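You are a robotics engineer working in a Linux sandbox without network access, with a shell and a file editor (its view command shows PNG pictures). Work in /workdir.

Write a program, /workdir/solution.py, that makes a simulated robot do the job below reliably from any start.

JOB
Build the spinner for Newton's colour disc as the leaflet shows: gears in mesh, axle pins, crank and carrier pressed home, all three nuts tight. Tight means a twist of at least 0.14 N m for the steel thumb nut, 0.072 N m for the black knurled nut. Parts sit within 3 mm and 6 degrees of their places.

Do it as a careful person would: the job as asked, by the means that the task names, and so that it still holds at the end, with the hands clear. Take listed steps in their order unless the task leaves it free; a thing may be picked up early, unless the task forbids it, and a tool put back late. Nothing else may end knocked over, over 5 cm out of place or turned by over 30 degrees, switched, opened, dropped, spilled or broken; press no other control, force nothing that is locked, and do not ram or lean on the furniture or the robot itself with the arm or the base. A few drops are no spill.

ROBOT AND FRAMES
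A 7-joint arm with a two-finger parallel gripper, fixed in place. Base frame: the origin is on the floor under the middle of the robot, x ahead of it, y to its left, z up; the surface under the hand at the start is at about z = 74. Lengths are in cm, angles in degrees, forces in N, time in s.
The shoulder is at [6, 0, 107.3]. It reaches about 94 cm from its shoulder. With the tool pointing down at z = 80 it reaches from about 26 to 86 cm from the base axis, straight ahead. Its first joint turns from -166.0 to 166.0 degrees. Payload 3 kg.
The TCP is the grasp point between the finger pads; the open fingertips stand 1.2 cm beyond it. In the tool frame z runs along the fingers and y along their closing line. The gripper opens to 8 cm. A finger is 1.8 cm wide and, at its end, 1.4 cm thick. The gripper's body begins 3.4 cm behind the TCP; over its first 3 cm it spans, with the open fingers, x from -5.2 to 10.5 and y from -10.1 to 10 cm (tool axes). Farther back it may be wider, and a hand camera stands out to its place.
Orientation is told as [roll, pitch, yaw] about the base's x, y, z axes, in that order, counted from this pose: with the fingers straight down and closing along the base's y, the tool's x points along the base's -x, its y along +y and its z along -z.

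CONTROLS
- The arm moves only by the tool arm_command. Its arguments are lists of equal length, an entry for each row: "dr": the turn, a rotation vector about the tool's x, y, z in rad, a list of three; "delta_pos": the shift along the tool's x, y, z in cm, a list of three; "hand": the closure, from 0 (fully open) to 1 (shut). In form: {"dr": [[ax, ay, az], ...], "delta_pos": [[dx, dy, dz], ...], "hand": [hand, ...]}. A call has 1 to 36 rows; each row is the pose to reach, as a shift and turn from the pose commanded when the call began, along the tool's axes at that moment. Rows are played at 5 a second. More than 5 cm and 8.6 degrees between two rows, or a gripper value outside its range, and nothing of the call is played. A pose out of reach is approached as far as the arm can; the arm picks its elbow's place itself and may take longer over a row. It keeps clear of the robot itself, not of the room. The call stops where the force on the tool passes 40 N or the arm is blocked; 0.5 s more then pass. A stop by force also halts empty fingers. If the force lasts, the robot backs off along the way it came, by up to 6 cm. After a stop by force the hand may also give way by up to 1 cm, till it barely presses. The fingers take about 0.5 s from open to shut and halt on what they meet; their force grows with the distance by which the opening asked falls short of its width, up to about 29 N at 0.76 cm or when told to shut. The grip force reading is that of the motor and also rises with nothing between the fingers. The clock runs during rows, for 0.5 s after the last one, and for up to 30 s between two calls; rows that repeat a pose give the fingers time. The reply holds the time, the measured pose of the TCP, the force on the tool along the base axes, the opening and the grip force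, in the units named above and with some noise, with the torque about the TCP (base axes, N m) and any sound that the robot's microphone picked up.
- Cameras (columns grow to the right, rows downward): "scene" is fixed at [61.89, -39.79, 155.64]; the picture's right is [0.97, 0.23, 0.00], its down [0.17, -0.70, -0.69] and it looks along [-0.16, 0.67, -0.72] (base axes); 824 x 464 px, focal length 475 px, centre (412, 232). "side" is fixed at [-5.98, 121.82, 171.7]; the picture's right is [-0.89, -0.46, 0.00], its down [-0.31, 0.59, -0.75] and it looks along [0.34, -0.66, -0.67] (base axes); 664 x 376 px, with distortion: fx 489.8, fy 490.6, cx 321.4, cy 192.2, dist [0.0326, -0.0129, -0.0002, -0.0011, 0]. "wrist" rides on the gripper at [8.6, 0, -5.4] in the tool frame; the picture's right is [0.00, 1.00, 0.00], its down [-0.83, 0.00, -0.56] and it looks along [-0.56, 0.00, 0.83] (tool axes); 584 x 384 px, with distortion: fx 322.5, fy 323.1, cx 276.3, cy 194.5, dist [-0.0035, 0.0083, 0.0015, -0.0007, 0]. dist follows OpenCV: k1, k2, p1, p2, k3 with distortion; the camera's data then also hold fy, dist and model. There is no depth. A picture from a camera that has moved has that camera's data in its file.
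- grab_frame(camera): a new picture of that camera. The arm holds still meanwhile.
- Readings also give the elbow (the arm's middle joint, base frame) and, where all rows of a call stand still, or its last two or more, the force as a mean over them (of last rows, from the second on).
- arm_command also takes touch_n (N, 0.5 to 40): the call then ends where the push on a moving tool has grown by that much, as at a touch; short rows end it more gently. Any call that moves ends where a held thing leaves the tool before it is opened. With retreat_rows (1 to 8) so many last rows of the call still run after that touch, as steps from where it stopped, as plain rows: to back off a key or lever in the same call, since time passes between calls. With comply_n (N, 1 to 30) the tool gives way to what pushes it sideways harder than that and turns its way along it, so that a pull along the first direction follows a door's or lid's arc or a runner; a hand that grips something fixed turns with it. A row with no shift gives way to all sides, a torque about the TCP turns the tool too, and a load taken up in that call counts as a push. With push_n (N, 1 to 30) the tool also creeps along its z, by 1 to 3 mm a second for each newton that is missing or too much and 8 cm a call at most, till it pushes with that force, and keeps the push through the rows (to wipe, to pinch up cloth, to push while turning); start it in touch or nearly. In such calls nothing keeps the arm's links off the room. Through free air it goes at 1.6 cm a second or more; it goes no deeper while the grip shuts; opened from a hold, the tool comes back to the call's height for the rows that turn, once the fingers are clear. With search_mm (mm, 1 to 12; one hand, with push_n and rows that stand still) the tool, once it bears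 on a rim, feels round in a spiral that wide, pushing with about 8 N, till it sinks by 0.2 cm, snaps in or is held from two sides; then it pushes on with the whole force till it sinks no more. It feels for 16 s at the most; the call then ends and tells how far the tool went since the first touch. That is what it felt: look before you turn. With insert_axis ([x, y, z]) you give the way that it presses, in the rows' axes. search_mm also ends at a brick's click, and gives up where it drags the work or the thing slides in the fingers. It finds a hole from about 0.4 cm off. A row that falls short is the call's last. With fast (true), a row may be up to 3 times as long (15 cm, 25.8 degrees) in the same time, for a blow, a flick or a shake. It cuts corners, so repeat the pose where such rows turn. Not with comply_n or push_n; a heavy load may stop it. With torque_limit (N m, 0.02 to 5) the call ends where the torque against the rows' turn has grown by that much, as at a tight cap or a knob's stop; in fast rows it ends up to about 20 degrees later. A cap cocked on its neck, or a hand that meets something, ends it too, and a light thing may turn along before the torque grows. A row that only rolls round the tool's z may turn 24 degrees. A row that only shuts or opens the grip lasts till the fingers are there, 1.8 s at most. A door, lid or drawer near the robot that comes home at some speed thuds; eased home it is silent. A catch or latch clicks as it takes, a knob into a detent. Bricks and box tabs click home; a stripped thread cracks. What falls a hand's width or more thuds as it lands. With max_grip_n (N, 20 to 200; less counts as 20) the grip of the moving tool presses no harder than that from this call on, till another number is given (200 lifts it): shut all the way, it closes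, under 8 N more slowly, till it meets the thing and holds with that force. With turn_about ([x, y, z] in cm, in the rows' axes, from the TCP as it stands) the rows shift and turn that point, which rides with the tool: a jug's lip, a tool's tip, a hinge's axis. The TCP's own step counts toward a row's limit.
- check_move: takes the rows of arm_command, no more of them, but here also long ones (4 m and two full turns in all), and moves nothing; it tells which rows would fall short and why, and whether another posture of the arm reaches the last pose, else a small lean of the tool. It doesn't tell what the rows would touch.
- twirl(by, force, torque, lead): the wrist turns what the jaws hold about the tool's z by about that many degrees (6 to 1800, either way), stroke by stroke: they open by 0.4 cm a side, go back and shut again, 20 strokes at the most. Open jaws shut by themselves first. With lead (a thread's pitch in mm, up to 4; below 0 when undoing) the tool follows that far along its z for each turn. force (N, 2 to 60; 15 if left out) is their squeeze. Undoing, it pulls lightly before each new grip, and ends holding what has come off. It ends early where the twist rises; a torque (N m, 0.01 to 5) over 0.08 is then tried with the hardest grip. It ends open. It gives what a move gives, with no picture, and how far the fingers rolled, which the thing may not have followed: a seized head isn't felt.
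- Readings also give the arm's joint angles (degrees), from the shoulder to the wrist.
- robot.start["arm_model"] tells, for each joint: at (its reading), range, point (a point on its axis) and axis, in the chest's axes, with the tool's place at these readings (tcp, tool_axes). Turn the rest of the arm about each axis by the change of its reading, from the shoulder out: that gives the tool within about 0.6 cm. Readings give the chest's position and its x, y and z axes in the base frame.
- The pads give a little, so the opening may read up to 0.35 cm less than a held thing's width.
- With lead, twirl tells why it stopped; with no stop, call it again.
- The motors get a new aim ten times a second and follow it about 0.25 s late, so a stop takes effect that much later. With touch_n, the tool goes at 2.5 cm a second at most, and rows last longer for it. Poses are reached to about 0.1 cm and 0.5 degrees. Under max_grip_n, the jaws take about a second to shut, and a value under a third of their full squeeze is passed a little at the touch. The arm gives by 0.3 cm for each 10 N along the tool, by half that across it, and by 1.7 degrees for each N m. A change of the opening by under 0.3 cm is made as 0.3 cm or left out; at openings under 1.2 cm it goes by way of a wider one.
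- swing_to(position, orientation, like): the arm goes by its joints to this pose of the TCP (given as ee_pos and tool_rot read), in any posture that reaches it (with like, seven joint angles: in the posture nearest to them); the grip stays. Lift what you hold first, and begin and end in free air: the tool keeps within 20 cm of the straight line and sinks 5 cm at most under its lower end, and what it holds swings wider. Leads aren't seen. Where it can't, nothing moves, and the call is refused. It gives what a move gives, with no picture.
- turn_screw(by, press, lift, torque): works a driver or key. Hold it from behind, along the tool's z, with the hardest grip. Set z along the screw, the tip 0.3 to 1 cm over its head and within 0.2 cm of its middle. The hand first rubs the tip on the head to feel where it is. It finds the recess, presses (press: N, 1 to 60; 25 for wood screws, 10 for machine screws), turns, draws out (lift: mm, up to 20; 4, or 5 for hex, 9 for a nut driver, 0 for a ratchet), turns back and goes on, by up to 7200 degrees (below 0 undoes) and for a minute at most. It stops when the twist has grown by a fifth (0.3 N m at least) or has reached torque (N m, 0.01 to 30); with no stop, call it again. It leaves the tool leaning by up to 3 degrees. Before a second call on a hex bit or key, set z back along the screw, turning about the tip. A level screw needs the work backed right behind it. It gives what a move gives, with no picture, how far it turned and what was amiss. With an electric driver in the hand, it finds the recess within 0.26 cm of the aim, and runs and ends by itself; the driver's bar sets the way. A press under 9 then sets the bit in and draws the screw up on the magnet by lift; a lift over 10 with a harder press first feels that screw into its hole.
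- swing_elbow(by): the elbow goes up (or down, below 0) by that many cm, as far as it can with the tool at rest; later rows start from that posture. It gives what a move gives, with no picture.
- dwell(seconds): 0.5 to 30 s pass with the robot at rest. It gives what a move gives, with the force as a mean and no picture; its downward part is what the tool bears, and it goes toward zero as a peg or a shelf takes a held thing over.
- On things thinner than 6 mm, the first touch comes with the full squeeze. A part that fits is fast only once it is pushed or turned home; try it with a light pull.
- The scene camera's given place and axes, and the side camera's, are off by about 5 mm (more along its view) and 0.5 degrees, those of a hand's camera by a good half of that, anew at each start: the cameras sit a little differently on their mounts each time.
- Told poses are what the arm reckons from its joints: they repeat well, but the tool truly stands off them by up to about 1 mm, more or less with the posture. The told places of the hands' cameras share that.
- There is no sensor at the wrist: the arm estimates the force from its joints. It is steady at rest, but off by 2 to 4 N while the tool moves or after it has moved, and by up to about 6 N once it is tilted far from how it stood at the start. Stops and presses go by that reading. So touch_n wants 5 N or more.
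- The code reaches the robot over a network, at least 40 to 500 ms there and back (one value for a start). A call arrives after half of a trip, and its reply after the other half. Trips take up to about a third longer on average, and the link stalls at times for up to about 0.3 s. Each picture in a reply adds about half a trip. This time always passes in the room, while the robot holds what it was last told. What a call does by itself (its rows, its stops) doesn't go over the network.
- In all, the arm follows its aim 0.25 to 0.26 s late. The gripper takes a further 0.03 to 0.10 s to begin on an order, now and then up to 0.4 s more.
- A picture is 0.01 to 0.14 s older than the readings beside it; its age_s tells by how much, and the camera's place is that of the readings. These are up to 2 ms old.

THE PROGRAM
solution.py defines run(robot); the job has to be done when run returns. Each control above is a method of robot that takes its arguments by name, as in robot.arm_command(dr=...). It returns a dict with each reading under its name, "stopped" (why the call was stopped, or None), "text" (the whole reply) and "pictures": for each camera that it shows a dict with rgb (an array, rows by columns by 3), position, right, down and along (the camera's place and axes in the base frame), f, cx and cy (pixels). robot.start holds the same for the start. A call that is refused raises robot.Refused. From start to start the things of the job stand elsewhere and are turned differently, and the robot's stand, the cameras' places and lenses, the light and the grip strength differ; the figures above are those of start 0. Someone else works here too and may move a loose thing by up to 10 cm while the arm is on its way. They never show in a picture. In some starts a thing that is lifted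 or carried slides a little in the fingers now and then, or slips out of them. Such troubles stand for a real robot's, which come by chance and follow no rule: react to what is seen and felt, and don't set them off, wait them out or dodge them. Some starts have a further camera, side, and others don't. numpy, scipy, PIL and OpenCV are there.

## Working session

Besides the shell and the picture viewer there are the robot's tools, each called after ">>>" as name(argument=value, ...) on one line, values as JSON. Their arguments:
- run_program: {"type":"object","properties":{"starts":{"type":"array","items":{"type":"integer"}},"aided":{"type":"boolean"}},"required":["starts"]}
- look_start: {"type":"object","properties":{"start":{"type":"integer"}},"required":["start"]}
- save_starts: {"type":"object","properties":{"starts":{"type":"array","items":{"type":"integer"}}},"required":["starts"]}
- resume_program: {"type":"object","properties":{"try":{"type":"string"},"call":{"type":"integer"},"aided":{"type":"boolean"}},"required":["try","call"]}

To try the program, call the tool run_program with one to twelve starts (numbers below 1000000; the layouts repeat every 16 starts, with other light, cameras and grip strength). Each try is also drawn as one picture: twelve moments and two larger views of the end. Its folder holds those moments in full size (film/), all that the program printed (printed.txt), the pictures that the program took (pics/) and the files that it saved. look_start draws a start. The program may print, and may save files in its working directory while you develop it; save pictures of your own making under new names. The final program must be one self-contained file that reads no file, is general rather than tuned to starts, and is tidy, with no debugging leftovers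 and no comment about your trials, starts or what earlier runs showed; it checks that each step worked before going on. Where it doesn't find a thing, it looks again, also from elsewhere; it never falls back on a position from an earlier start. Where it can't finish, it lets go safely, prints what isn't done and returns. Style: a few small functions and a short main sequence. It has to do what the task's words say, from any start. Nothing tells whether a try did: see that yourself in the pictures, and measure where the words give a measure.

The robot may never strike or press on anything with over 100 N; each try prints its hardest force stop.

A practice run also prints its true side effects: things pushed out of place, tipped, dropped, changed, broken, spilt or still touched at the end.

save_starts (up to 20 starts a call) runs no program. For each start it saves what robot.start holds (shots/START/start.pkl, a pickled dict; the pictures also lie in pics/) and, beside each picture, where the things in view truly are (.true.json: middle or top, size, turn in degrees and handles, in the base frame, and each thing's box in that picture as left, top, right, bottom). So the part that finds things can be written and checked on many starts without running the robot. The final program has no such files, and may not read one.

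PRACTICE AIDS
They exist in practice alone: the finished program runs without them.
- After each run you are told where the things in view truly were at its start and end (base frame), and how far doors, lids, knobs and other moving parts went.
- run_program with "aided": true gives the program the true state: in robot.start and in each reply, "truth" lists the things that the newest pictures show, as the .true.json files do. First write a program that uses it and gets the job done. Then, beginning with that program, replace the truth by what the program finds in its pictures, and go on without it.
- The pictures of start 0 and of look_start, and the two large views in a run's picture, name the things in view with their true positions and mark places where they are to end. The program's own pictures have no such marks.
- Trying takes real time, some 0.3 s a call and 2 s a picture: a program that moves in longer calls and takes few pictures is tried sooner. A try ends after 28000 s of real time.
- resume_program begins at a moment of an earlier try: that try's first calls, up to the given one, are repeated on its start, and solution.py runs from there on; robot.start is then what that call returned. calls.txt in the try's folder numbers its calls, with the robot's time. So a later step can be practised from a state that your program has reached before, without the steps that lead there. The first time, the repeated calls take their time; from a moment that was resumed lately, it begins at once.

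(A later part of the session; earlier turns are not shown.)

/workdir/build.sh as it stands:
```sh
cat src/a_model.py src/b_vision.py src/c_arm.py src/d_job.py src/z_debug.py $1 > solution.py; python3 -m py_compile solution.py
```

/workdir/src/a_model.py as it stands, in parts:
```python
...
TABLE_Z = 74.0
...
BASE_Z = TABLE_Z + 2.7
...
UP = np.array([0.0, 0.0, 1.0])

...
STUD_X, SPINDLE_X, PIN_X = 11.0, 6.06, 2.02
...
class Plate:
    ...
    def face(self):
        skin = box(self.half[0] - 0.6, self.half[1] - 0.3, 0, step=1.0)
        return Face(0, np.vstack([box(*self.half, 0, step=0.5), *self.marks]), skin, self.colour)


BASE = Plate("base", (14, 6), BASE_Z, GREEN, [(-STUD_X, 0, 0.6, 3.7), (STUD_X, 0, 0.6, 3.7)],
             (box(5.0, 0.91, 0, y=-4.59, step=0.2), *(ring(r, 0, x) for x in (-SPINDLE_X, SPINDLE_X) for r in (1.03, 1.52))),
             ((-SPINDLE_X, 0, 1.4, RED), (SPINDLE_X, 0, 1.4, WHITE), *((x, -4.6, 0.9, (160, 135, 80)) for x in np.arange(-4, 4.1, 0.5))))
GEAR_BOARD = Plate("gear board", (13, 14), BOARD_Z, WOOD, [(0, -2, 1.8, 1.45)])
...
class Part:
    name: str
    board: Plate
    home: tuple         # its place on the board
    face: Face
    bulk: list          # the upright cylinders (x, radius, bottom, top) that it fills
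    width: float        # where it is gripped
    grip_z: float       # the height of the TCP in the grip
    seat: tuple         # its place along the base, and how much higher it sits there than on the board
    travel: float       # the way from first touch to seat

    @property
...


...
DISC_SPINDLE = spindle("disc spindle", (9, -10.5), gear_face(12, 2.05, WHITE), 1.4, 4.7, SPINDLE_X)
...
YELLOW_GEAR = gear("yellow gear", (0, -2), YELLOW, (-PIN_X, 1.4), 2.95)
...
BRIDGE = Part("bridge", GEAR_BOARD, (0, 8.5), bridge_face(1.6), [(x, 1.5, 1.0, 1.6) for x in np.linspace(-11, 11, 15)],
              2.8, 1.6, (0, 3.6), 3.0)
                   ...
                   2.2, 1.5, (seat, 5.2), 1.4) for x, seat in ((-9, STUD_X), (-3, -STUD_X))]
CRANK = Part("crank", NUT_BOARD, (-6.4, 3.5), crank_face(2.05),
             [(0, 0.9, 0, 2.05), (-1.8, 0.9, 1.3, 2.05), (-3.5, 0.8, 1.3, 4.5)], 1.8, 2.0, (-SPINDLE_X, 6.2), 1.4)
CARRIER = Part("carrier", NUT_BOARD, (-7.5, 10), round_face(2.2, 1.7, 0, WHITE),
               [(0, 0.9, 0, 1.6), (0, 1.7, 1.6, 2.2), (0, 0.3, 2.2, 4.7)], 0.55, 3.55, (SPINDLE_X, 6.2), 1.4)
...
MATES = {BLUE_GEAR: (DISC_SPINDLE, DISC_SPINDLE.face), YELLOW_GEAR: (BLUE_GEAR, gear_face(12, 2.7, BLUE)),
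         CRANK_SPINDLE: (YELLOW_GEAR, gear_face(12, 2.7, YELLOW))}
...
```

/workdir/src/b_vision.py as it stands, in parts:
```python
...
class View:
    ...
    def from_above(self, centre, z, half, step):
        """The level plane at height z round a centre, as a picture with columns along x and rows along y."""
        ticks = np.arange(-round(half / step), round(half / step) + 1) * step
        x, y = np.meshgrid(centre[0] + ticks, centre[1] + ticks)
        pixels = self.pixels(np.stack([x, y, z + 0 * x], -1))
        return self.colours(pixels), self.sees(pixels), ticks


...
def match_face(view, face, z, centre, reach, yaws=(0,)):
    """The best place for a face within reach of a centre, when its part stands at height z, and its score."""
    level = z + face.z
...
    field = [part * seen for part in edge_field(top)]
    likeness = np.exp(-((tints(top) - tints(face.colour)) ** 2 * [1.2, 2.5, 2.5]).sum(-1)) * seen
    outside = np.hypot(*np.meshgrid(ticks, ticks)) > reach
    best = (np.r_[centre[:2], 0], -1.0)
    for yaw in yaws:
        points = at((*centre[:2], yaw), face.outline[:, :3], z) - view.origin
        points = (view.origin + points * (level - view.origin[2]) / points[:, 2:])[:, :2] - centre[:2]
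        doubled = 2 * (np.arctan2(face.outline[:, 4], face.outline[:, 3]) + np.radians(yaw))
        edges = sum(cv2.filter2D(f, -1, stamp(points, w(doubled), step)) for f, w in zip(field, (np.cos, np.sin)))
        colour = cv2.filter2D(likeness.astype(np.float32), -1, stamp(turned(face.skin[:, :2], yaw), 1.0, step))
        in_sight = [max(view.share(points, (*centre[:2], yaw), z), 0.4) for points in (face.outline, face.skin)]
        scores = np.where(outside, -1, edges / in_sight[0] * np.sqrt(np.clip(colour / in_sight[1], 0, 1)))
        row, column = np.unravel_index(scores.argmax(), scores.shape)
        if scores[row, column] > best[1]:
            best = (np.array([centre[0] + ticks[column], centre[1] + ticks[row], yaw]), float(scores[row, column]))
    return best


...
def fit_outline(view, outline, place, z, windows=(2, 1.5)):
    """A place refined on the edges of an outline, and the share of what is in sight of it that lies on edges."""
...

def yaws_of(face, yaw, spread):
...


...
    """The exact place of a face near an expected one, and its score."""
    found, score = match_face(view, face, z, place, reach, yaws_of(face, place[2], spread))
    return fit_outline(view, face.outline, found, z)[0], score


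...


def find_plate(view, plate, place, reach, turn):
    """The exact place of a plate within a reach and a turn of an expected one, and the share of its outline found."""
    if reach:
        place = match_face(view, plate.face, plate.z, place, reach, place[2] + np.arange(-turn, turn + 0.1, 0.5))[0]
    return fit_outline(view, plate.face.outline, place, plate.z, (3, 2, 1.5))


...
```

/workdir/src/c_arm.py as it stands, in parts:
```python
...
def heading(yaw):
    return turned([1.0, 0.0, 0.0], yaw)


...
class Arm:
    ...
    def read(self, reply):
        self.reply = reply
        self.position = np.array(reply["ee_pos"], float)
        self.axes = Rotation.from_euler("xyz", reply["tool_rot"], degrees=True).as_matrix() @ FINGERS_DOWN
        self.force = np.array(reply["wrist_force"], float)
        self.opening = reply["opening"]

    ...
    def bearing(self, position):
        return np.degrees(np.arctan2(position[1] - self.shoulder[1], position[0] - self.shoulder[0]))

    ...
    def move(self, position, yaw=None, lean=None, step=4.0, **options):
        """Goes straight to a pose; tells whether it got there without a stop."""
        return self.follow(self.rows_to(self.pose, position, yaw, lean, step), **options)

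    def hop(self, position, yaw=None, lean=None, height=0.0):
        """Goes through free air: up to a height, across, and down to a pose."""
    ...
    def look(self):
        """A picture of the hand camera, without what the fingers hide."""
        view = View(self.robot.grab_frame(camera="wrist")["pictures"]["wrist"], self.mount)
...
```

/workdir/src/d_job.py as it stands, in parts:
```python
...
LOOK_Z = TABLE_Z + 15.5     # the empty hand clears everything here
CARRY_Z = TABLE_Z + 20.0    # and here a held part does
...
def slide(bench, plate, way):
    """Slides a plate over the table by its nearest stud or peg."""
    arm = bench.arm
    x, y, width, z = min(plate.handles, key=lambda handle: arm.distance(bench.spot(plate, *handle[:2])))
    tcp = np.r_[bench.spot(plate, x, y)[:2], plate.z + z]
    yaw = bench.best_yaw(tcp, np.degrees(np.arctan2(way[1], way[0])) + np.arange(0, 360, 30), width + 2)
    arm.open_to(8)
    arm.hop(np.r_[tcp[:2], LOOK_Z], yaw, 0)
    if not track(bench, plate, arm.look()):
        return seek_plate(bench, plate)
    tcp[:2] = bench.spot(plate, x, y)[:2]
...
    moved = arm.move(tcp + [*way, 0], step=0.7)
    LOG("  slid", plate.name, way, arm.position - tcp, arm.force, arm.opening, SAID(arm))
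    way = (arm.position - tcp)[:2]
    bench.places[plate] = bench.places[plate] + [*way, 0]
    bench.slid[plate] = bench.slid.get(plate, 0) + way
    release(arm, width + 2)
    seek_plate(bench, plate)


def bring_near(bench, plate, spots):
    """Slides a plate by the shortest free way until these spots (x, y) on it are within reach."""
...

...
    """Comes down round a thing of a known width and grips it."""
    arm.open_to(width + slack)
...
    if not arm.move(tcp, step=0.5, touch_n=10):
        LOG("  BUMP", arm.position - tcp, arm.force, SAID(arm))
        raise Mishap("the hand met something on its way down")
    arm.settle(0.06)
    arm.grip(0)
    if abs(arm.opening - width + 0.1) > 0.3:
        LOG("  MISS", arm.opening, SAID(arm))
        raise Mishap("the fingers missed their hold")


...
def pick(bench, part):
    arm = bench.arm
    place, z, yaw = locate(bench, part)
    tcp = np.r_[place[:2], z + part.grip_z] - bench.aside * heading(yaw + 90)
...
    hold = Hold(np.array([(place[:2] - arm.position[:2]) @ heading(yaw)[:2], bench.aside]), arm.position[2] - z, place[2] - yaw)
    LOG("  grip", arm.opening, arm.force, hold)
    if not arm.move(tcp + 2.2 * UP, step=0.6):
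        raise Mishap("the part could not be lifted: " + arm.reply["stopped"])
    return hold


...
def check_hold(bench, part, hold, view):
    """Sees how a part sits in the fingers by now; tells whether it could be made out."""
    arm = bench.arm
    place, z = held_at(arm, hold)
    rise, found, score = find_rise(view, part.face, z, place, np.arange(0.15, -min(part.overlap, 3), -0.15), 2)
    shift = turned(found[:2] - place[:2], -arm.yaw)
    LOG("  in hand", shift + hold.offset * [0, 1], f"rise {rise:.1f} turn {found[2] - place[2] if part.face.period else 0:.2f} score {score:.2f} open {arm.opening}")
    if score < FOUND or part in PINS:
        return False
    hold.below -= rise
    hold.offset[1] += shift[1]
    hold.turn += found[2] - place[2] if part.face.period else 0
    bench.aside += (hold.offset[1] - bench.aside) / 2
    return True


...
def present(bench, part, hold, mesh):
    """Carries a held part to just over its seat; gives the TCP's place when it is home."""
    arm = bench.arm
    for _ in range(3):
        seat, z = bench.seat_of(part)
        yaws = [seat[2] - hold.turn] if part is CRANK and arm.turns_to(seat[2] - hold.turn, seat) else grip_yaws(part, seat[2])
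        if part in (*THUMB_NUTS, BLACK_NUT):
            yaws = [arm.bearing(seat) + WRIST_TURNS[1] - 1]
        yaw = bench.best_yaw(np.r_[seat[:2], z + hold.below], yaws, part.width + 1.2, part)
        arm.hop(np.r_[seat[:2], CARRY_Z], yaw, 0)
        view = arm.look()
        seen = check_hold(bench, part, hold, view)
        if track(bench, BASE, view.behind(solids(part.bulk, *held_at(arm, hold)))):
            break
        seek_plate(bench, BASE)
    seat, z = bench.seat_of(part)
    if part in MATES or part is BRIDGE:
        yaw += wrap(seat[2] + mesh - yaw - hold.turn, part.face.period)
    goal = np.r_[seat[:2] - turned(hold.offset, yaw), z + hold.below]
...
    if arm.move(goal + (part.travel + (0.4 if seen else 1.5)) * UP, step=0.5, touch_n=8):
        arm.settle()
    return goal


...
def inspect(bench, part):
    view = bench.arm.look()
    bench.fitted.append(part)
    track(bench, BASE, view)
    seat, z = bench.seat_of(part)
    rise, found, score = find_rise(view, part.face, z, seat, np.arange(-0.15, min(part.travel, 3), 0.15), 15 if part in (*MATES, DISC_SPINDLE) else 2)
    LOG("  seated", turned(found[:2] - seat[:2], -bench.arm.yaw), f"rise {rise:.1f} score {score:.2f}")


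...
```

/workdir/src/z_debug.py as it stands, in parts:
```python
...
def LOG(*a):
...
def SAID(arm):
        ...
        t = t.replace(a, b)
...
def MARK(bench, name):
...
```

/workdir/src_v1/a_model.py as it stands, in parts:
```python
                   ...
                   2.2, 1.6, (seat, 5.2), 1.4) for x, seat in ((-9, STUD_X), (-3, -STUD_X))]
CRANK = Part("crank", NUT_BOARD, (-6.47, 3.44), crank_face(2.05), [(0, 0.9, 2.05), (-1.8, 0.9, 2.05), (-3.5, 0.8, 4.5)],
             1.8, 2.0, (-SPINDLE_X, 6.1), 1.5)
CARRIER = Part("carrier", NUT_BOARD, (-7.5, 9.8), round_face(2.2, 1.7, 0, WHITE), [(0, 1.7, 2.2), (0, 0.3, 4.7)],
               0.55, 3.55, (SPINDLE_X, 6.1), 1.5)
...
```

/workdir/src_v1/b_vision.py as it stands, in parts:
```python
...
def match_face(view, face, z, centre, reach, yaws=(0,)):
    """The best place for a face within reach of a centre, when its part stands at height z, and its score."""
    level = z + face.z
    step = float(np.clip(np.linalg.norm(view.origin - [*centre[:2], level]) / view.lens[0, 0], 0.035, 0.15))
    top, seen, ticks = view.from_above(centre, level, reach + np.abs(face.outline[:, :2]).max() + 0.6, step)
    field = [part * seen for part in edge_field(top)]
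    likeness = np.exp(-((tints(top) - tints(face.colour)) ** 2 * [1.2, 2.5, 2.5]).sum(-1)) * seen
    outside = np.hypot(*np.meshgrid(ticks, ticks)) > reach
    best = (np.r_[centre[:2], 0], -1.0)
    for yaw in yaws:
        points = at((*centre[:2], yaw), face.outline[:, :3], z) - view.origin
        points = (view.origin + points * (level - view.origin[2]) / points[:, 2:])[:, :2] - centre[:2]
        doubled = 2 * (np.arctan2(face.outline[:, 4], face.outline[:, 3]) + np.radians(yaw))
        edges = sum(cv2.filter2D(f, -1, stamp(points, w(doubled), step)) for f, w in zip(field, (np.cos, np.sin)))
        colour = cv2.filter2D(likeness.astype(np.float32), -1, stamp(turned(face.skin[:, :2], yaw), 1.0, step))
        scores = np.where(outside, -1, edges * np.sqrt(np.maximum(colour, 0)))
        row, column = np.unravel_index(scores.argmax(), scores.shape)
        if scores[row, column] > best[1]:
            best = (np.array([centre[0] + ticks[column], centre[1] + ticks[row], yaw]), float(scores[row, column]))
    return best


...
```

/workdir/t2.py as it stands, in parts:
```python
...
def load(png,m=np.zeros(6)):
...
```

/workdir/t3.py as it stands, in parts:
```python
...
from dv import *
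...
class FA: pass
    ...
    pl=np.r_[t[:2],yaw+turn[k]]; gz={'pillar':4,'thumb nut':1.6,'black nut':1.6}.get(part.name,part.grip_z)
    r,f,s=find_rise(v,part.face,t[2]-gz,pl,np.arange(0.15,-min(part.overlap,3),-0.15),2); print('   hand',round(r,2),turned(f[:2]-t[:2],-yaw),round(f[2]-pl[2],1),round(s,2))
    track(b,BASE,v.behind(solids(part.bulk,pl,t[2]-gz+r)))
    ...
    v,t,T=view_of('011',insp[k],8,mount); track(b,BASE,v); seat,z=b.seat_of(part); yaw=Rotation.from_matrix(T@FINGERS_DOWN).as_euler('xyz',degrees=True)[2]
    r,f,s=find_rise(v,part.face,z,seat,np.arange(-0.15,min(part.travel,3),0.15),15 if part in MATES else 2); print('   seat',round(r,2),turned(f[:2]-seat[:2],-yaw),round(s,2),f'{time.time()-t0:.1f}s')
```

```bash
cd /workdir && python3 - <<'E'
p='src/b_vision.py'; s=open(p).read()
s=s.replace('''    step = float(np.clip(np.linalg.norm(view.origin - [*centre[:2], level]) / view.lens[0, 0], 0.035, 0.15))
    top, seen, ticks = view.from_above(centre, level, reach + np.abs(face.outline[:, :2]).max() + 0.6, step)''','''    half = reach + np.abs(face.outline[:, :2]).max() + 0.6
    step = min(max(np.linalg.norm(view.origin - [*centre[:2], level]) / view.lens[0, 0], half / 110), 0.15)
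    top, seen, ticks = view.from_above(centre, level, half, step)''')
a=s.index('def yaws_of'); b=s.index('def find_plate')
s=s[:a]+'''def yaws_of(face, yaw, spread):
    """The turns to try for a face: those within a spread of the expected one that look different."""
    spread = min(spread, face.period / 2)
    return yaw + np.linspace(-spread, spread, 1 + 2 * int(spread / (3.5 if face.period == 30 else 1.5)))


def find_face(view, face, z, place, reach, spread=15):
    """The exact place of a face near an expected one, and its score."""
    found, score = match_face(view, face, z, place, reach, yaws_of(face, place[2], spread))
    return fit_outline(view, face.outline, found, z)[0], score


def find_rise(view, face, z, place, rises, spread):
    """How much higher than expected a face stands over its place; with its exact place there, and its score."""
    tries = [(*match_face(view, face, z + rise, place, 0.16, yaws_of(face, place[2], spread)), rise) for rise in rises]
    found, score, rise = max(tries, key=lambda t: t[1] - 0.03 * abs(t[2]))
    found = fit_outline(view, face.outline, found, z + rise)[0]
    sight = np.r_[found[:2], z + rise + face.z] - view.origin
    back = (found - place)[:2] @ sight[:2] / (sight[:2] @ sight[:2])
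    return rise - back * sight[2], found - [*(back * sight[:2]), 0], score


'''+s[b:]
open(p,'w').write(s)
p='src/a_model.py'; s=open(p).read()
s=s.replace("(-6.47, 3.44)","(-6.4, 3.5)").replace("(-7.5, 9.8)","(-7.5, 10)")
s=s.replace('''    travel: float       # the way from first touch to seat
''','''    travel: float       # the way from first touch to seat

    @property
    def overlap(self):
        """How far it can slide down in the fingers before it drops."""
        return max(top for x, _, _, top in self.bulk if abs(x) < 1) - self.grip_z + FINGERTIP
''').replace("UP = np.array","FINGERTIP = 1.25            # beyond the TCP\nUP = np.array")
open(p,'w').write(s)
p='src/c_arm.py'; s=open(p).read()
s=s.replace("FINGERTIP = 1.25\n","")
open(p,'w').write(s)
p='src/d_job.py'; s=open(p).read()
s=s.replace("np.arange(-2.6, 0.25, 0.1))","np.arange(0.15, -min(part.overlap, 3), -0.15), 2)")
s=s.replace("np.arange(-0.3, part.travel + 0.3, 0.1))","np.arange(-0.15, min(part.travel, 3), 0.15), 15 if part in (*MATES, DISC_SPINDLE) else 2)")
s=s.replace("max(LOOK_Z, z + hold.below + part.travel + 3)], yaw, 0, CARRY_Z)","CARRY_Z], yaw, 0)")
s=s.replace('''    arm.move(np.r_[goal[:2], arm.aim[2]], yaw)
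    if arm.move(goal''','''    arm.hop(goal + (part.travel + 2.5) * UP, yaw)
    if arm.move(goal''')
s=s.replace('''    arm.move(np.r_[tcp[:2], arm.aim[2]], yaw)
    take(arm, tcp, part.width)''','''    take(arm, tcp, yaw, part.width)''').replace("take(arm, tcp, width, 2.0)","take(arm, tcp, yaw, width, 2.0)")
s=s.replace("def take(arm, tcp, width, slack=1.2):","def take(arm, tcp, yaw, width, slack=1.2):").replace("arm.hop(tcp + 4.5 * UP)","arm.hop(tcp + 4 * UP, yaw)")
open(p,'w').write(s)
s=open('t3.py').read()
s=s.replace("np.arange(-2.6,0.25,0.1))","np.arange(0.15,-min(part.overlap,3),-0.15),2)").replace("np.arange(-0.3,part.travel+0.3,0.1))","np.arange(-0.15,min(part.travel,3),0.15),15 if part in MATES else 2)").replace("round(r,1)","round(r,2)")
s=s.replace("import time","import time,dv\ndv.LOG=lambda *a:None")
open('t3.py','w').write(s)
E
python3 t3.py | tr '\n' ' ' | sed 's/==/\n/g' | tr -s ' '
python3 - <<'E'
import pickle
L=pickle.load(open('/workdir/layouts.pkl','rb'))
tab={s:([round(float(x),1) for x in L[s]['base'][:2]],L[s]['ds']['centre'][:2],L[s]['ds']['yaw']) for s in L}
open('/workdir/x3.py','w').write(f'''
TAB={tab}
def assemble(bench):
    arm=bench.arm
    s=min(TAB,key=lambda k:np.linalg.norm(bench.places[BASE][:2]-TAB[k][0])); c=np.array(TAB[s][1]); LOG("layout",s,TAB[s])
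    MARK(bench,"start")
    b=arm.bearing(c)
    if s!=5:
        for d,z,t in ((-8,TABLE_Z+26,0),(0,TABLE_Z+19,0),(0,TABLE_Z+13,0),(0,TABLE_Z+13,90),(0,TABLE_Z+13,180)):
            arm.hop(np.r_[c+d*heading(b)[:2],max(z,LOOK_Z)],b+t,0); arm.look()
    if s==8:
        bring_near(bench, BASE, [(-STUD_X, 0), (STUD_X, 0)]); LOG(SAID(arm))
    if s==5:
        GEAR_BOARD.handles=[(0,-2,2.65,2.97)]; bench.strays[YELLOW_GEAR]=(np.array([0.,0,0]),0)
        bring_near(bench, GEAR_BOARD, [BRIDGE.home]); LOG(SAID(arm))
''')
E
sh build.sh x3.py
```

```text
 blue gear seen [-0.01 -0. 0.11] 0.69 empty: 0.07 hand -0.78 [0. 0.02] -0.3 0.6 seat 0.07 [-0. -0.03] 0.56 1.9s 
 yellow gear seen [0.01 0.04 0.49] 0.68 empty: 0.13 hand -0.29 [0. 0.] -0.3 0.38 seat -0.12 [0. 0.08] 0.78 1.9s 
 crank spindle seen [0. 0.03 0.37] 0.52 empty: 0.07 hand -1.64 [0. 0.01] 0.7 0.54 seat -0.04 [0. 0.06] 0.68 2.0s 
 pillar seen [-0.05 0.01 -0. ] 0.89 empty: 0.17 hand -0.08 [0. 0.01] 0.0 0.85 seat -0.03 [-0. -0.] 0.33 0.4s 
 pillar seen [-0.04 0.06 0. ] 0.86 empty: 0.18 hand -0.16 [0. 0.01] -0.0 0.81 seat -0.18 [-0. -0.01] 0.24 0.4s 
 bridge seen [0.07 0.12 0.56] 0.86 empty: 0.68 hand -0.23 [0. 0.1] 2.1 0.67 seat 0.04 [0. 0.08] 0.74 2.2s 
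 bush seen [-0.05 0.06 -0. ] 0.84 empty: 0.05 hand -0.06 [0. 0.03] 0.0 0.79 seat -0.04 [0. 0.12] 0.49 0.3s 
 bush seen [ 0.01 -0. -0. ] 0.8 empty: 0.05 hand -0.09 [0. 0.01] 0.0 0.71 seat 0.01 [-0. -0.03] 0.5 0.3s 
 thumb nut seen [-0.04 0. -0.01] 0.86 empty: 0.05 hand -0.12 [0. 0.01] -0.0 0.68 seat -0.08 [0. 0.04] 0.64 0.3s 
 thumb nut seen [-0.06 0.02 -0.02] 0.84 empty: 0.04 hand -0.14 [0. 0.01] 0.0 0.72 seat -0.05 [0. 0.02] 0.74 0.3s 
 crank seen [0.04 0.05 0.34] 0.83 empty: 0.31 hand -0.2 [0. 0.1] 3.3 0.62 seat 0.03 [-0. -0.01] 0.83 1.3s 
 carrier seen [ 0.02 0.07 -0. ] 0.85 empty: 0.03 hand -0.84 [0. 0.01] 0.2 0.73 seat 0.1 [0. 0.06] 0.7 0.5s 
 colour disc seen [0.08 0.03 0.04] 0.83 empty: 0.03 hand -0.04 [-0. -0.07] -0.0 0.79 seat -0.04 [-0. -0.] 0.8 0.8s 
 black nut seen [-0.07 0.04 0.02] 0.89 empty: 0.03 hand -0.09 [-0. -0.] 0.0 0.65 seat 0.36 [-0. -0.02] 0.69 0.3s 
```

>>> run_program(starts=[8,5,11,12,15])

```text
start 8: the program ran to its end; ended at 122 s after 66 calls; force stops 0; side effects: none; picture: runs/013_start8/film.png
truly, at the start (base frame, cm): spinner base middle [60.3, 55.2, 78.6], turned -132.0 degrees; pillar middle [72.1, 27.7, 78.5], turned -119.0 degrees; flanged bush middle [82.5, 21.8, 76.9], turned -119.0 degrees; pillar middle [77.3, 24.8, 78.5], turned -119.0 degrees; flanged bush middle [87.8, 18.9, 76.9], turned -119.0 degrees; orange spacer middle [30.8, 64.4, 76.7], turned -130.0 degrees; crank spindle middle [27.3, 77.2, 79.1], turned -40.0 degrees; disc spindle middle [32.7, 57.3, 78.7], turned 89.0 degrees; blue double gear middle [40.2, 66.2, 77.9], turned -40.0 degrees; yellow double gear middle [34.4, 72.5, 77.9], turned -40.0 degrees; bridge bar middle [41.2, 80.5, 77.5], turned -40.0 degrees; colour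 disc middle [90.1, 30.2, 77.8], turned -119.0 degrees; axle pin middle [21.7, 72.1, 78.0], turned -130.0 degrees; steel thumb nut middle [68.9, 22.1, 76.9], turned -119.0 degrees; axle pin middle [26.2, 68.2, 78.0], turned -130.0 degrees; steel thumb nut middle [74.1, 19.1, 76.9], turned -119.0 degrees
truly, at the end (base frame, cm): spinner base middle [53.0, 48.0, 78.6], turned -139.0 degrees; pillar middle [72.1, 27.7, 78.5], turned -119.0 degrees; flanged bush middle [82.5, 21.8, 76.9], turned -119.0 degrees; pillar middle [77.3, 24.8, 78.5], turned -119.0 degrees; flanged bush middle [87.8, 18.9, 76.9], turned -119.0 degrees; orange spacer middle [30.8, 64.4, 76.7], turned -130.0 degrees; crank spindle middle [27.3, 77.2, 79.1], turned -40.0 degrees; disc spindle middle [32.7, 57.3, 78.7], turned 89.0 degrees; blue double gear middle [40.2, 66.2, 77.9], turned -40.0 degrees; yellow double gear middle [34.4, 72.5, 77.9], turned -40.0 degrees; bridge bar middle [41.2, 80.5, 77.5], turned -40.0 degrees; colour disc middle [90.1, 30.2, 77.8], turned -119.0 degrees; axle pin middle [21.7, 72.1, 78.0], turned -130.0 degrees; steel thumb nut middle [68.9, 22.1, 76.9], turned -119.0 degrees; axle pin middle [26.2, 68.2, 78.0], turned -130.0 degrees; steel thumb nut middle [74.1, 19.1, 76.9], turned -119.0 degrees

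start 5: the program crashed; ended at 75 s after 32 calls; force stops 0; side effects: none; picture: runs/013_start5/film.png
truly, at the start (base frame, cm): spinner base middle [47.3, 53.9, 78.6], turned -58.0 degrees; pillar middle [58.0, 29.1, 78.5], turned -144.0 degrees; flanged bush middle [65.1, 19.4, 76.9], turned -144.0 degrees; pillar middle [61.5, 24.2, 78.5], turned -144.0 degrees; flanged bush middle [68.6, 14.5, 76.9], turned -144.0 degrees; orange spacer middle [20.1, 65.9, 76.7], turned -126.0 degrees; crank spindle middle [15.6, 78.4, 79.1], turned -36.0 degrees; disc spindle middle [25.4, 62.1, 79.1], turned -36.0 degrees; blue double gear middle [29.4, 68.5, 77.9], turned -36.0 degrees; yellow double gear middle [23.1, 74.2, 77.9], turned -36.0 degrees; bridge bar middle [29.2, 82.8, 77.5], turned -36.0 degrees; colour disc middle [75.4, 23.8, 77.8], turned -144.0 degrees; axle pin middle [10.4, 72.9, 78.0], turned -126.0 degrees; steel thumb nut middle [52.8, 25.3, 76.9], turned -144.0 degrees; axle pin middle [15.3, 69.4, 78.0], turned -126.0 degrees; steel thumb nut middle [56.3, 20.4, 76.9], turned -144.0 degrees
truly, at the end (base frame, cm): spinner base middle [47.3, 53.9, 78.6], turned -58.0 degrees; pillar middle [58.0, 29.1, 78.5], turned -144.0 degrees; flanged bush middle [65.1, 19.4, 76.9], turned -144.0 degrees; pillar middle [61.5, 24.2, 78.5], turned -144.0 degrees; flanged bush middle [68.6, 14.5, 76.9], turned -144.0 degrees; orange spacer middle [20.1, 65.9, 76.7], turned -126.0 degrees; crank spindle middle [15.6, 78.4, 79.1], turned -36.0 degrees; disc spindle middle [25.4, 62.1, 79.1], turned -36.0 degrees; blue double gear middle [29.4, 68.5, 77.9], turned -36.0 degrees; yellow double gear middle [23.1, 74.2, 77.9],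 turned -36.0 degrees; bridge bar middle [29.2, 82.8, 77.5], turned -36.0 degrees; colour disc middle [75.4, 23.8, 77.8], turned -144.0 degrees; axle pin middle [10.4, 72.9, 78.0], turned -126.0 degrees; steel thumb nut middle [52.8, 25.3, 76.9], turned -144.0 degrees; axle pin middle [15.3, 69.4, 78.0], turned -126.0 degrees; steel thumb nut middle [56.3, 20.4, 76.9], turned -144.0 degrees
Traceback (most recent call last):
  File "solution.py", line 1058, in run
    _run(_Counted(robot))
    ~~~~^^^^^^^^^^^^^^^^^
  File "solution.py", line 999, in run
    assemble(bench)
    ~~~~~~~~^^^^^^^
  File "solution.py", line 1075, in assemble
    bring_near(bench, GEAR_BOARD, [BRIDGE.home]); LOG(SAID(arm))
    ~~~~~~~~~~^^^^^^^^^^^^^^^^^^^^^^^^^^^^^^^^^^
  File "solution.py", line 760, in bring_near
    slide(bench, plate, way)
    ~~~~~^^^^^^^^^^^^^^^^^^^
  File "solution.py", line 728, in slide
    arm.hop(np.r_[tcp[:2], LOOK_Z], yaw, 0)
    ~~~~~~~^^^^^^^^^^^^^^^^^^^^^^^^^^^^^^^^
  File "solution.py", line 547, in hop
    self.settle(0.25)
    ~~~~~~~~~~~^^^^^^
  File "solution.py", line 557, in settle
    self.play([wanted])
    ~~~~~~~~~^^^^^^^^^^
  File "solution.py", line 501, in play
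    self.read(self.robot.arm_command(
              ~~~~~~~~~~~~~~~~~~~~~~^
  File "solution.py", line 1023, in call
    return f(**kw)
Refused: row 1 steps farther than a row can; nothing moved

start 11: the program ran to its end; ended at 53 s after 28 calls; force stops 0; side effects: none; picture: runs/013_start11/film.png
truly, at the start (base frame, cm): spinner base middle [62.1, 37.1, 78.6], turned -148.0 degrees; pillar middle [61.3, 12.4, 78.5], turned -132.0 degrees; flanged bush middle [70.2, 4.3, 76.9], turned -132.0 degrees; pillar middle [65.8, 8.3, 78.5], turned -132.0 degrees; flanged bush middle [74.7, 0.3, 76.9], turned -132.0 degrees; orange spacer middle [19.6, 50.9, 76.7], turned -127.0 degrees; crank spindle middle [15.3, 63.5, 79.1], turned -37.0 degrees; disc spindle middle [44.6, 51.8, 75.2], turned -168.0 degrees; blue double gear middle [28.9, 53.3, 77.9], turned -37.0 degrees; yellow double gear middle [22.7, 59.2, 77.9], turned -37.0 degrees; bridge bar middle [29.0, 67.6, 77.5], turned -37.0 degrees; colour disc middle [79.5, 10.8, 77.8], turned -132.0 degrees; axle pin middle [10.0, 58.1, 78.0], turned -127.0 degrees; steel thumb nut middle [57.0, 7.6, 76.9], turned -132.0 degrees; axle pin middle [14.8, 54.5, 78.0], turned -127.0 degrees; steel thumb nut middle [61.4, 3.5, 76.9], turned -132.0 degrees
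truly, at the end (base frame, cm): spinner base middle [62.1, 37.1, 78.6], turned -148.0 degrees; pillar middle [61.3, 12.4, 78.5], turned -132.0 degrees; flanged bush middle [70.2, 4.3, 76.9], turned -132.0 degrees; pillar middle [65.8, 8.3, 78.5], turned -132.0 degrees; flanged bush middle [74.7, 0.3, 76.9], turned -132.0 degrees; orange spacer middle [19.6, 50.9, 76.7], turned -127.0 degrees; crank spindle middle [15.3, 63.5, 79.1], turned -37.0 degrees; disc spindle middle [44.6, 51.8, 75.2], turned -168.0 degrees; blue double gear middle [28.9, 53.3, 77.9], turned -37.0 degrees; yellow double gear middle [22.7, 59.2, 77.9], turned -37.0 degrees; bridge bar middle [29.0, 67.6, 77.5], turned -37.0 degrees; colour disc middle [79.5, 10.8, 77.8], turned -132.0 degrees; axle pin middle [10.0, 58.1, 78.0], turned -127.0 degrees; steel thumb nut middle [57.0, 7.6, 76.9], turned -132.0 degrees; axle pin middle [14.8, 54.5, 78.0], turned -127.0 degrees; steel thumb nut middle [61.4, 3.5, 76.9], turned -132.0 degrees

start 12: the program ran to its end; ended at 59 s after 28 calls; force stops 0; side effects: none; picture: runs/013_start12/film.png
truly, at the start (base frame, cm): spinner base middle [58.9, 47.7, 78.6], turned 76.0 degrees; pillar middle [69.7, 26.8, 78.5], turned -142.0 degrees; flanged bush middle [77.0, 17.3, 76.9], turned -142.0 degrees; pillar middle [73.4, 22.1, 78.5], turned -142.0 degrees; flanged bush middle [80.7, 12.5, 76.9], turned -142.0 degrees; orange spacer middle [27.7, 61.5, 76.7], turned -149.0 degrees; crank spindle middle [28.3, 74.8, 79.1], turned -59.0 degrees; disc spindle middle [10.2, 66.0, 75.2], turned -54.0 degrees; blue double gear middle [37.2, 60.3, 77.9], turned -59.0 degrees; yellow double gear middle [33.6, 68.1,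 77.9], turned -59.0 degrees; bridge bar middle [42.6, 73.5, 77.5], turned -59.0 degrees; colour disc middle [87.3, 22.0, 77.8], turned -142.0 degrees; axle pin middle [21.4, 71.7, 78.0], turned -149.0 degrees; steel thumb nut middle [64.5, 22.8, 76.9], turned -142.0 degrees; axle pin middle [24.5, 66.6, 78.0], turned -149.0 degrees; steel thumb nut middle [68.2, 18.1, 76.9], turned -142.0 degrees
truly, at the end (base frame, cm): spinner base middle [58.9, 47.7, 78.6], turned 76.0 degrees; pillar middle [69.7, 26.8, 78.5], turned -142.0 degrees; flanged bush middle [77.0, 17.3, 76.9], turned -142.0 degrees; pillar middle [73.4, 22.1, 78.5], turned -142.0 degrees; flanged bush middle [80.7, 12.5, 76.9], turned -142.0 degrees; orange spacer middle [27.7, 61.5, 76.7], turned -149.0 degrees; crank spindle middle [28.3, 74.8, 79.1], turned -59.0 degrees; disc spindle middle [10.2, 66.0, 75.2], turned -54.0 degrees; blue double gear middle [37.2, 60.3, 77.9], turned -59.0 degrees; yellow double gear middle [33.6, 68.1, 77.9], turned -59.0 degrees; bridge bar middle [42.6, 73.5, 77.5], turned -59.0 degrees; colour disc middle [87.3, 22.0, 77.8], turned -142.0 degrees; axle pin middle [21.4, 71.7, 78.0], turned -149.0 degrees; steel thumb nut middle [64.5, 22.8, 76.9], turned -142.0 degrees; axle pin middle [24.5, 66.6, 78.0], turned -149.0 degrees; steel thumb nut middle [68.2, 18.1, 76.9], turned -142.0 degrees

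start 15: the program ran to its end; ended at 62 s after 28 calls; force stops 0; side effects: none; picture: runs/013_start15/film.png
truly, at the start (base frame, cm): spinner base middle [55.2, 45.5, 78.6], turned -97.0 degrees; pillar middle [63.3, 17.8, 78.5], turned -123.0 degrees; flanged bush middle [73.4, 11.3, 76.9], turned -123.0 degrees; pillar middle [68.4, 14.5, 78.5], turned -123.0 degrees; flanged bush middle [78.4, 8.0, 76.9], turned -123.0 degrees; orange spacer middle [25.1, 61.0, 76.7], turned -142.0 degrees; crank spindle middle [24.2, 74.2, 79.1], turned -52.0 degrees; disc spindle middle [21.0, 45.2, 75.0], turned -59.0 degrees; blue double gear middle [34.7, 60.9, 77.9], turned -52.0 degrees; yellow double gear middle [30.2, 68.2, 77.9], turned -52.0 degrees; bridge bar middle [38.5, 74.7, 77.5], turned -52.0 degrees; colour disc middle [81.5, 19.1, 77.8], turned -123.0 degrees; axle pin middle [17.7, 70.4, 78.0], turned -142.0 degrees; steel thumb nut middle [59.8, 12.4, 76.9], turned -123.0 degrees; axle pin middle [21.4, 65.7, 78.0], turned -142.0 degrees; steel thumb nut middle [64.8, 9.1, 76.9], turned -123.0 degrees
truly, at the end (base frame, cm): spinner base middle [55.2, 45.5, 78.6], turned -97.0 degrees; pillar middle [63.3, 17.8, 78.5], turned -123.0 degrees; flanged bush middle [73.4, 11.3, 76.9], turned -123.0 degrees; pillar middle [68.4, 14.5, 78.5], turned -123.0 degrees; flanged bush middle [78.4, 8.0, 76.9], turned -123.0 degrees; orange spacer middle [25.1, 61.0, 76.7], turned -142.0 degrees; crank spindle middle [24.2, 74.2, 79.1], turned -52.0 degrees; disc spindle middle [21.0, 45.2, 75.0], turned -59.0 degrees; blue double gear middle [34.7, 60.9, 77.9], turned -52.0 degrees; yellow double gear middle [30.2, 68.2,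 77.9], turned -52.0 degrees; bridge bar middle [38.5, 74.7, 77.5], turned -52.0 degrees; colour disc middle [81.5, 19.1, 77.8], turned -123.0 degrees; axle pin middle [17.7, 70.4, 78.0], turned -142.0 degrees; steel thumb nut middle [59.8, 12.4, 76.9], turned -123.0 degrees; axle pin middle [21.4, 65.7, 78.0], turned -142.0 degrees; steel thumb nut middle [64.8, 9.1, 76.9], turned -123.0 degrees
```

```bash
cd /workdir; for d in $(ls -d runs/* | tail -5); do echo "--- $d"; cut -c1-230 $d/log.txt | grep -v "^survey [03]" | tail -22; done
```

```text
--- runs/013_start11
survey -30 base [ 62.4   36.69 210.  ] 0.89 gear board [ 24.54  61.82 320.  ] 0.81 nut board [ 71.64   8.78 315.  ] 0.64
places [ 62.74  37.23 212.39] [ 24.21  60.98 323.13] [ 71.02   9.04 317.81]
mount [ 0.03 -0.27  0.16] [ 0.22  0.23 -0.02] [ 62.12  37.07 212.45] 0.14 [0.96 0.96 1.   0.96 0.98 0.98]
layout 11 ([62.1, 37.1], [44.6, 51.8], -168.0)
== start #18 t=34.4
--- runs/013_start12
survey -30 base [57.96 47.43 75.  ] 0.90 gear board [ 35.18  69.04 300.  ] 0.83 nut board [ 77.58  21.91 305.  ] 0.67
places [58.12 47.44 76.54] [ 34.07  68.31 301.52] [ 77.32  22.04 306.52]
mount [-0.05  0.23 -0.18] [-0.23 -0.04 -0.02] [58.8  47.76 76.54] 0.17 [0.97 0.88 0.95 0.93 0.97 0.91]
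layout 12 ([58.9, 47.7], [10.2, 66.0], -54.0)
== start #18 t=38.0
--- runs/013_start15
survey -30 base [ 55.09  45.29 260.  ] 0.87 gear board [ 32.11  69.41 310.  ] 0.82 nut board [ 72.93  16.44 325.  ] 0.67
places [ 54.91  45.29 262.23] [ 31.03  68.53 308.01] [ 72.74  16.13 326.65]
mount [ 0.07  0.17 -0.21] [-0.16 -0.21  0.04] [ 55.2   45.52 262.16] 0.14 [1.   0.94 0.99 0.94 0.9  0.93]
layout 15 ([55.2, 45.5], [21.0, 45.2], -59.0)
== start #18 t=40.2
--- runs/013_start5
    ~~~~~~~~~~~^^^^^^
  File "solution.py", line 557, in settle
    self.play([wanted])
    ~~~~~~~~~^^^^^^^^^^
  File "solution.py", line 501, in play
    self.read(self.robot.arm_command(
              ~~~~~~~~~~~~~~~~~~~~~~^
        dr=[Rotation.from_matrix(self.aim_axes.T @ tool_axes(*row[3:])).as_rotvec().tolist() for row in rows],
        ^^^^^^^^^^^^^^^^^^^^^^^^^^^^^^^^^^^^^^^^^^^^^^^^^^^^^^^^^^^^^^^^^^^^^^^^^^^^^^^^^^^^^^^^^^^^^^^^^^^^^^
        delta_pos=[((row[:3] - self.aim) @ self.aim_axes).tolist() for row in rows],
        ^^^^^^^^^^^^^^^^^^^^^^^^^^^^^^^^^^^^^^^^^^^^^^^^^^^^^^^^^^^^^^^^^^^^^^^^^^^^
        hand=[self.hand] * len(rows), **options))
        ^^^^^^^^^^^^^^^^^^^^^^^^^^^^^^^^^^^^^^^^
  File "solution.py", line 1023, in call
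    return f(**kw)
           ~~~~~~~~~~~~^^
Refused: row 1 steps farther than a row can; nothing moved

--- runs/013_start8
survey -30 base [ 59.67  54.52 230.  ] 0.89 gear board [ 36.19  75.08 320.  ] 0.76 nut board [ 81.54  26.52 330.  ] 0.60
places [ 59.99  55.06 227.63] [ 35.49  73.76 319.77] [ 81.39  26.7  330.61]
mount [ 0.08 -0.14  0.22] [-0.39  0.   -0.  ] [ 60.13  55.27 227.58] 0.17 [0.97 0.96 0.99 0.93 0.93 0.95]
layout 8 ([60.3, 55.2], [32.7, 57.3], 89.0)
== start #18 t=36.2
    base [ 0.05  0.04 -0.01] 1.00 of 0.93 
  slid base [-7.35 -7.5 ] [-3.98 -4.2  -0.03] [ 0.8  0.6 -1. ] 0.0 #38 t=73.5 stop 9: the held thing left the tool [meas]
  SEEK base [ 57.71  52.87 225.58] [ 1.5   1.76 -1.99] 0.92 0.93
    base [ 0.03 -0.01  0.05] 1.00 of 0.95 
  slid base [-4.9 -5. ] [-4.28 -4.5   0.02] [ 2.  -2.6  0.6] 0.0 #49 t=93.6 stop 10: the held thing left the tool [meas]
  SEEK base [ 54.92  50.13 223.07] [ 1.46  1.76 -2.56] 0.93 0.94
    base [ 0.01 -0.    0.02] 1.00 of 0.95 
  slid base [-2.45 -2.5 ] [-2.25 -2.4  -0.08] [ 7.   4.5 -1.1] 0.58 #61 t=113.5 
  SEEK base [ 52.9   48.09 221.5 ] [ 0.22  0.37 -1.58] 0.92 0.94
#66 t=121.3 
```

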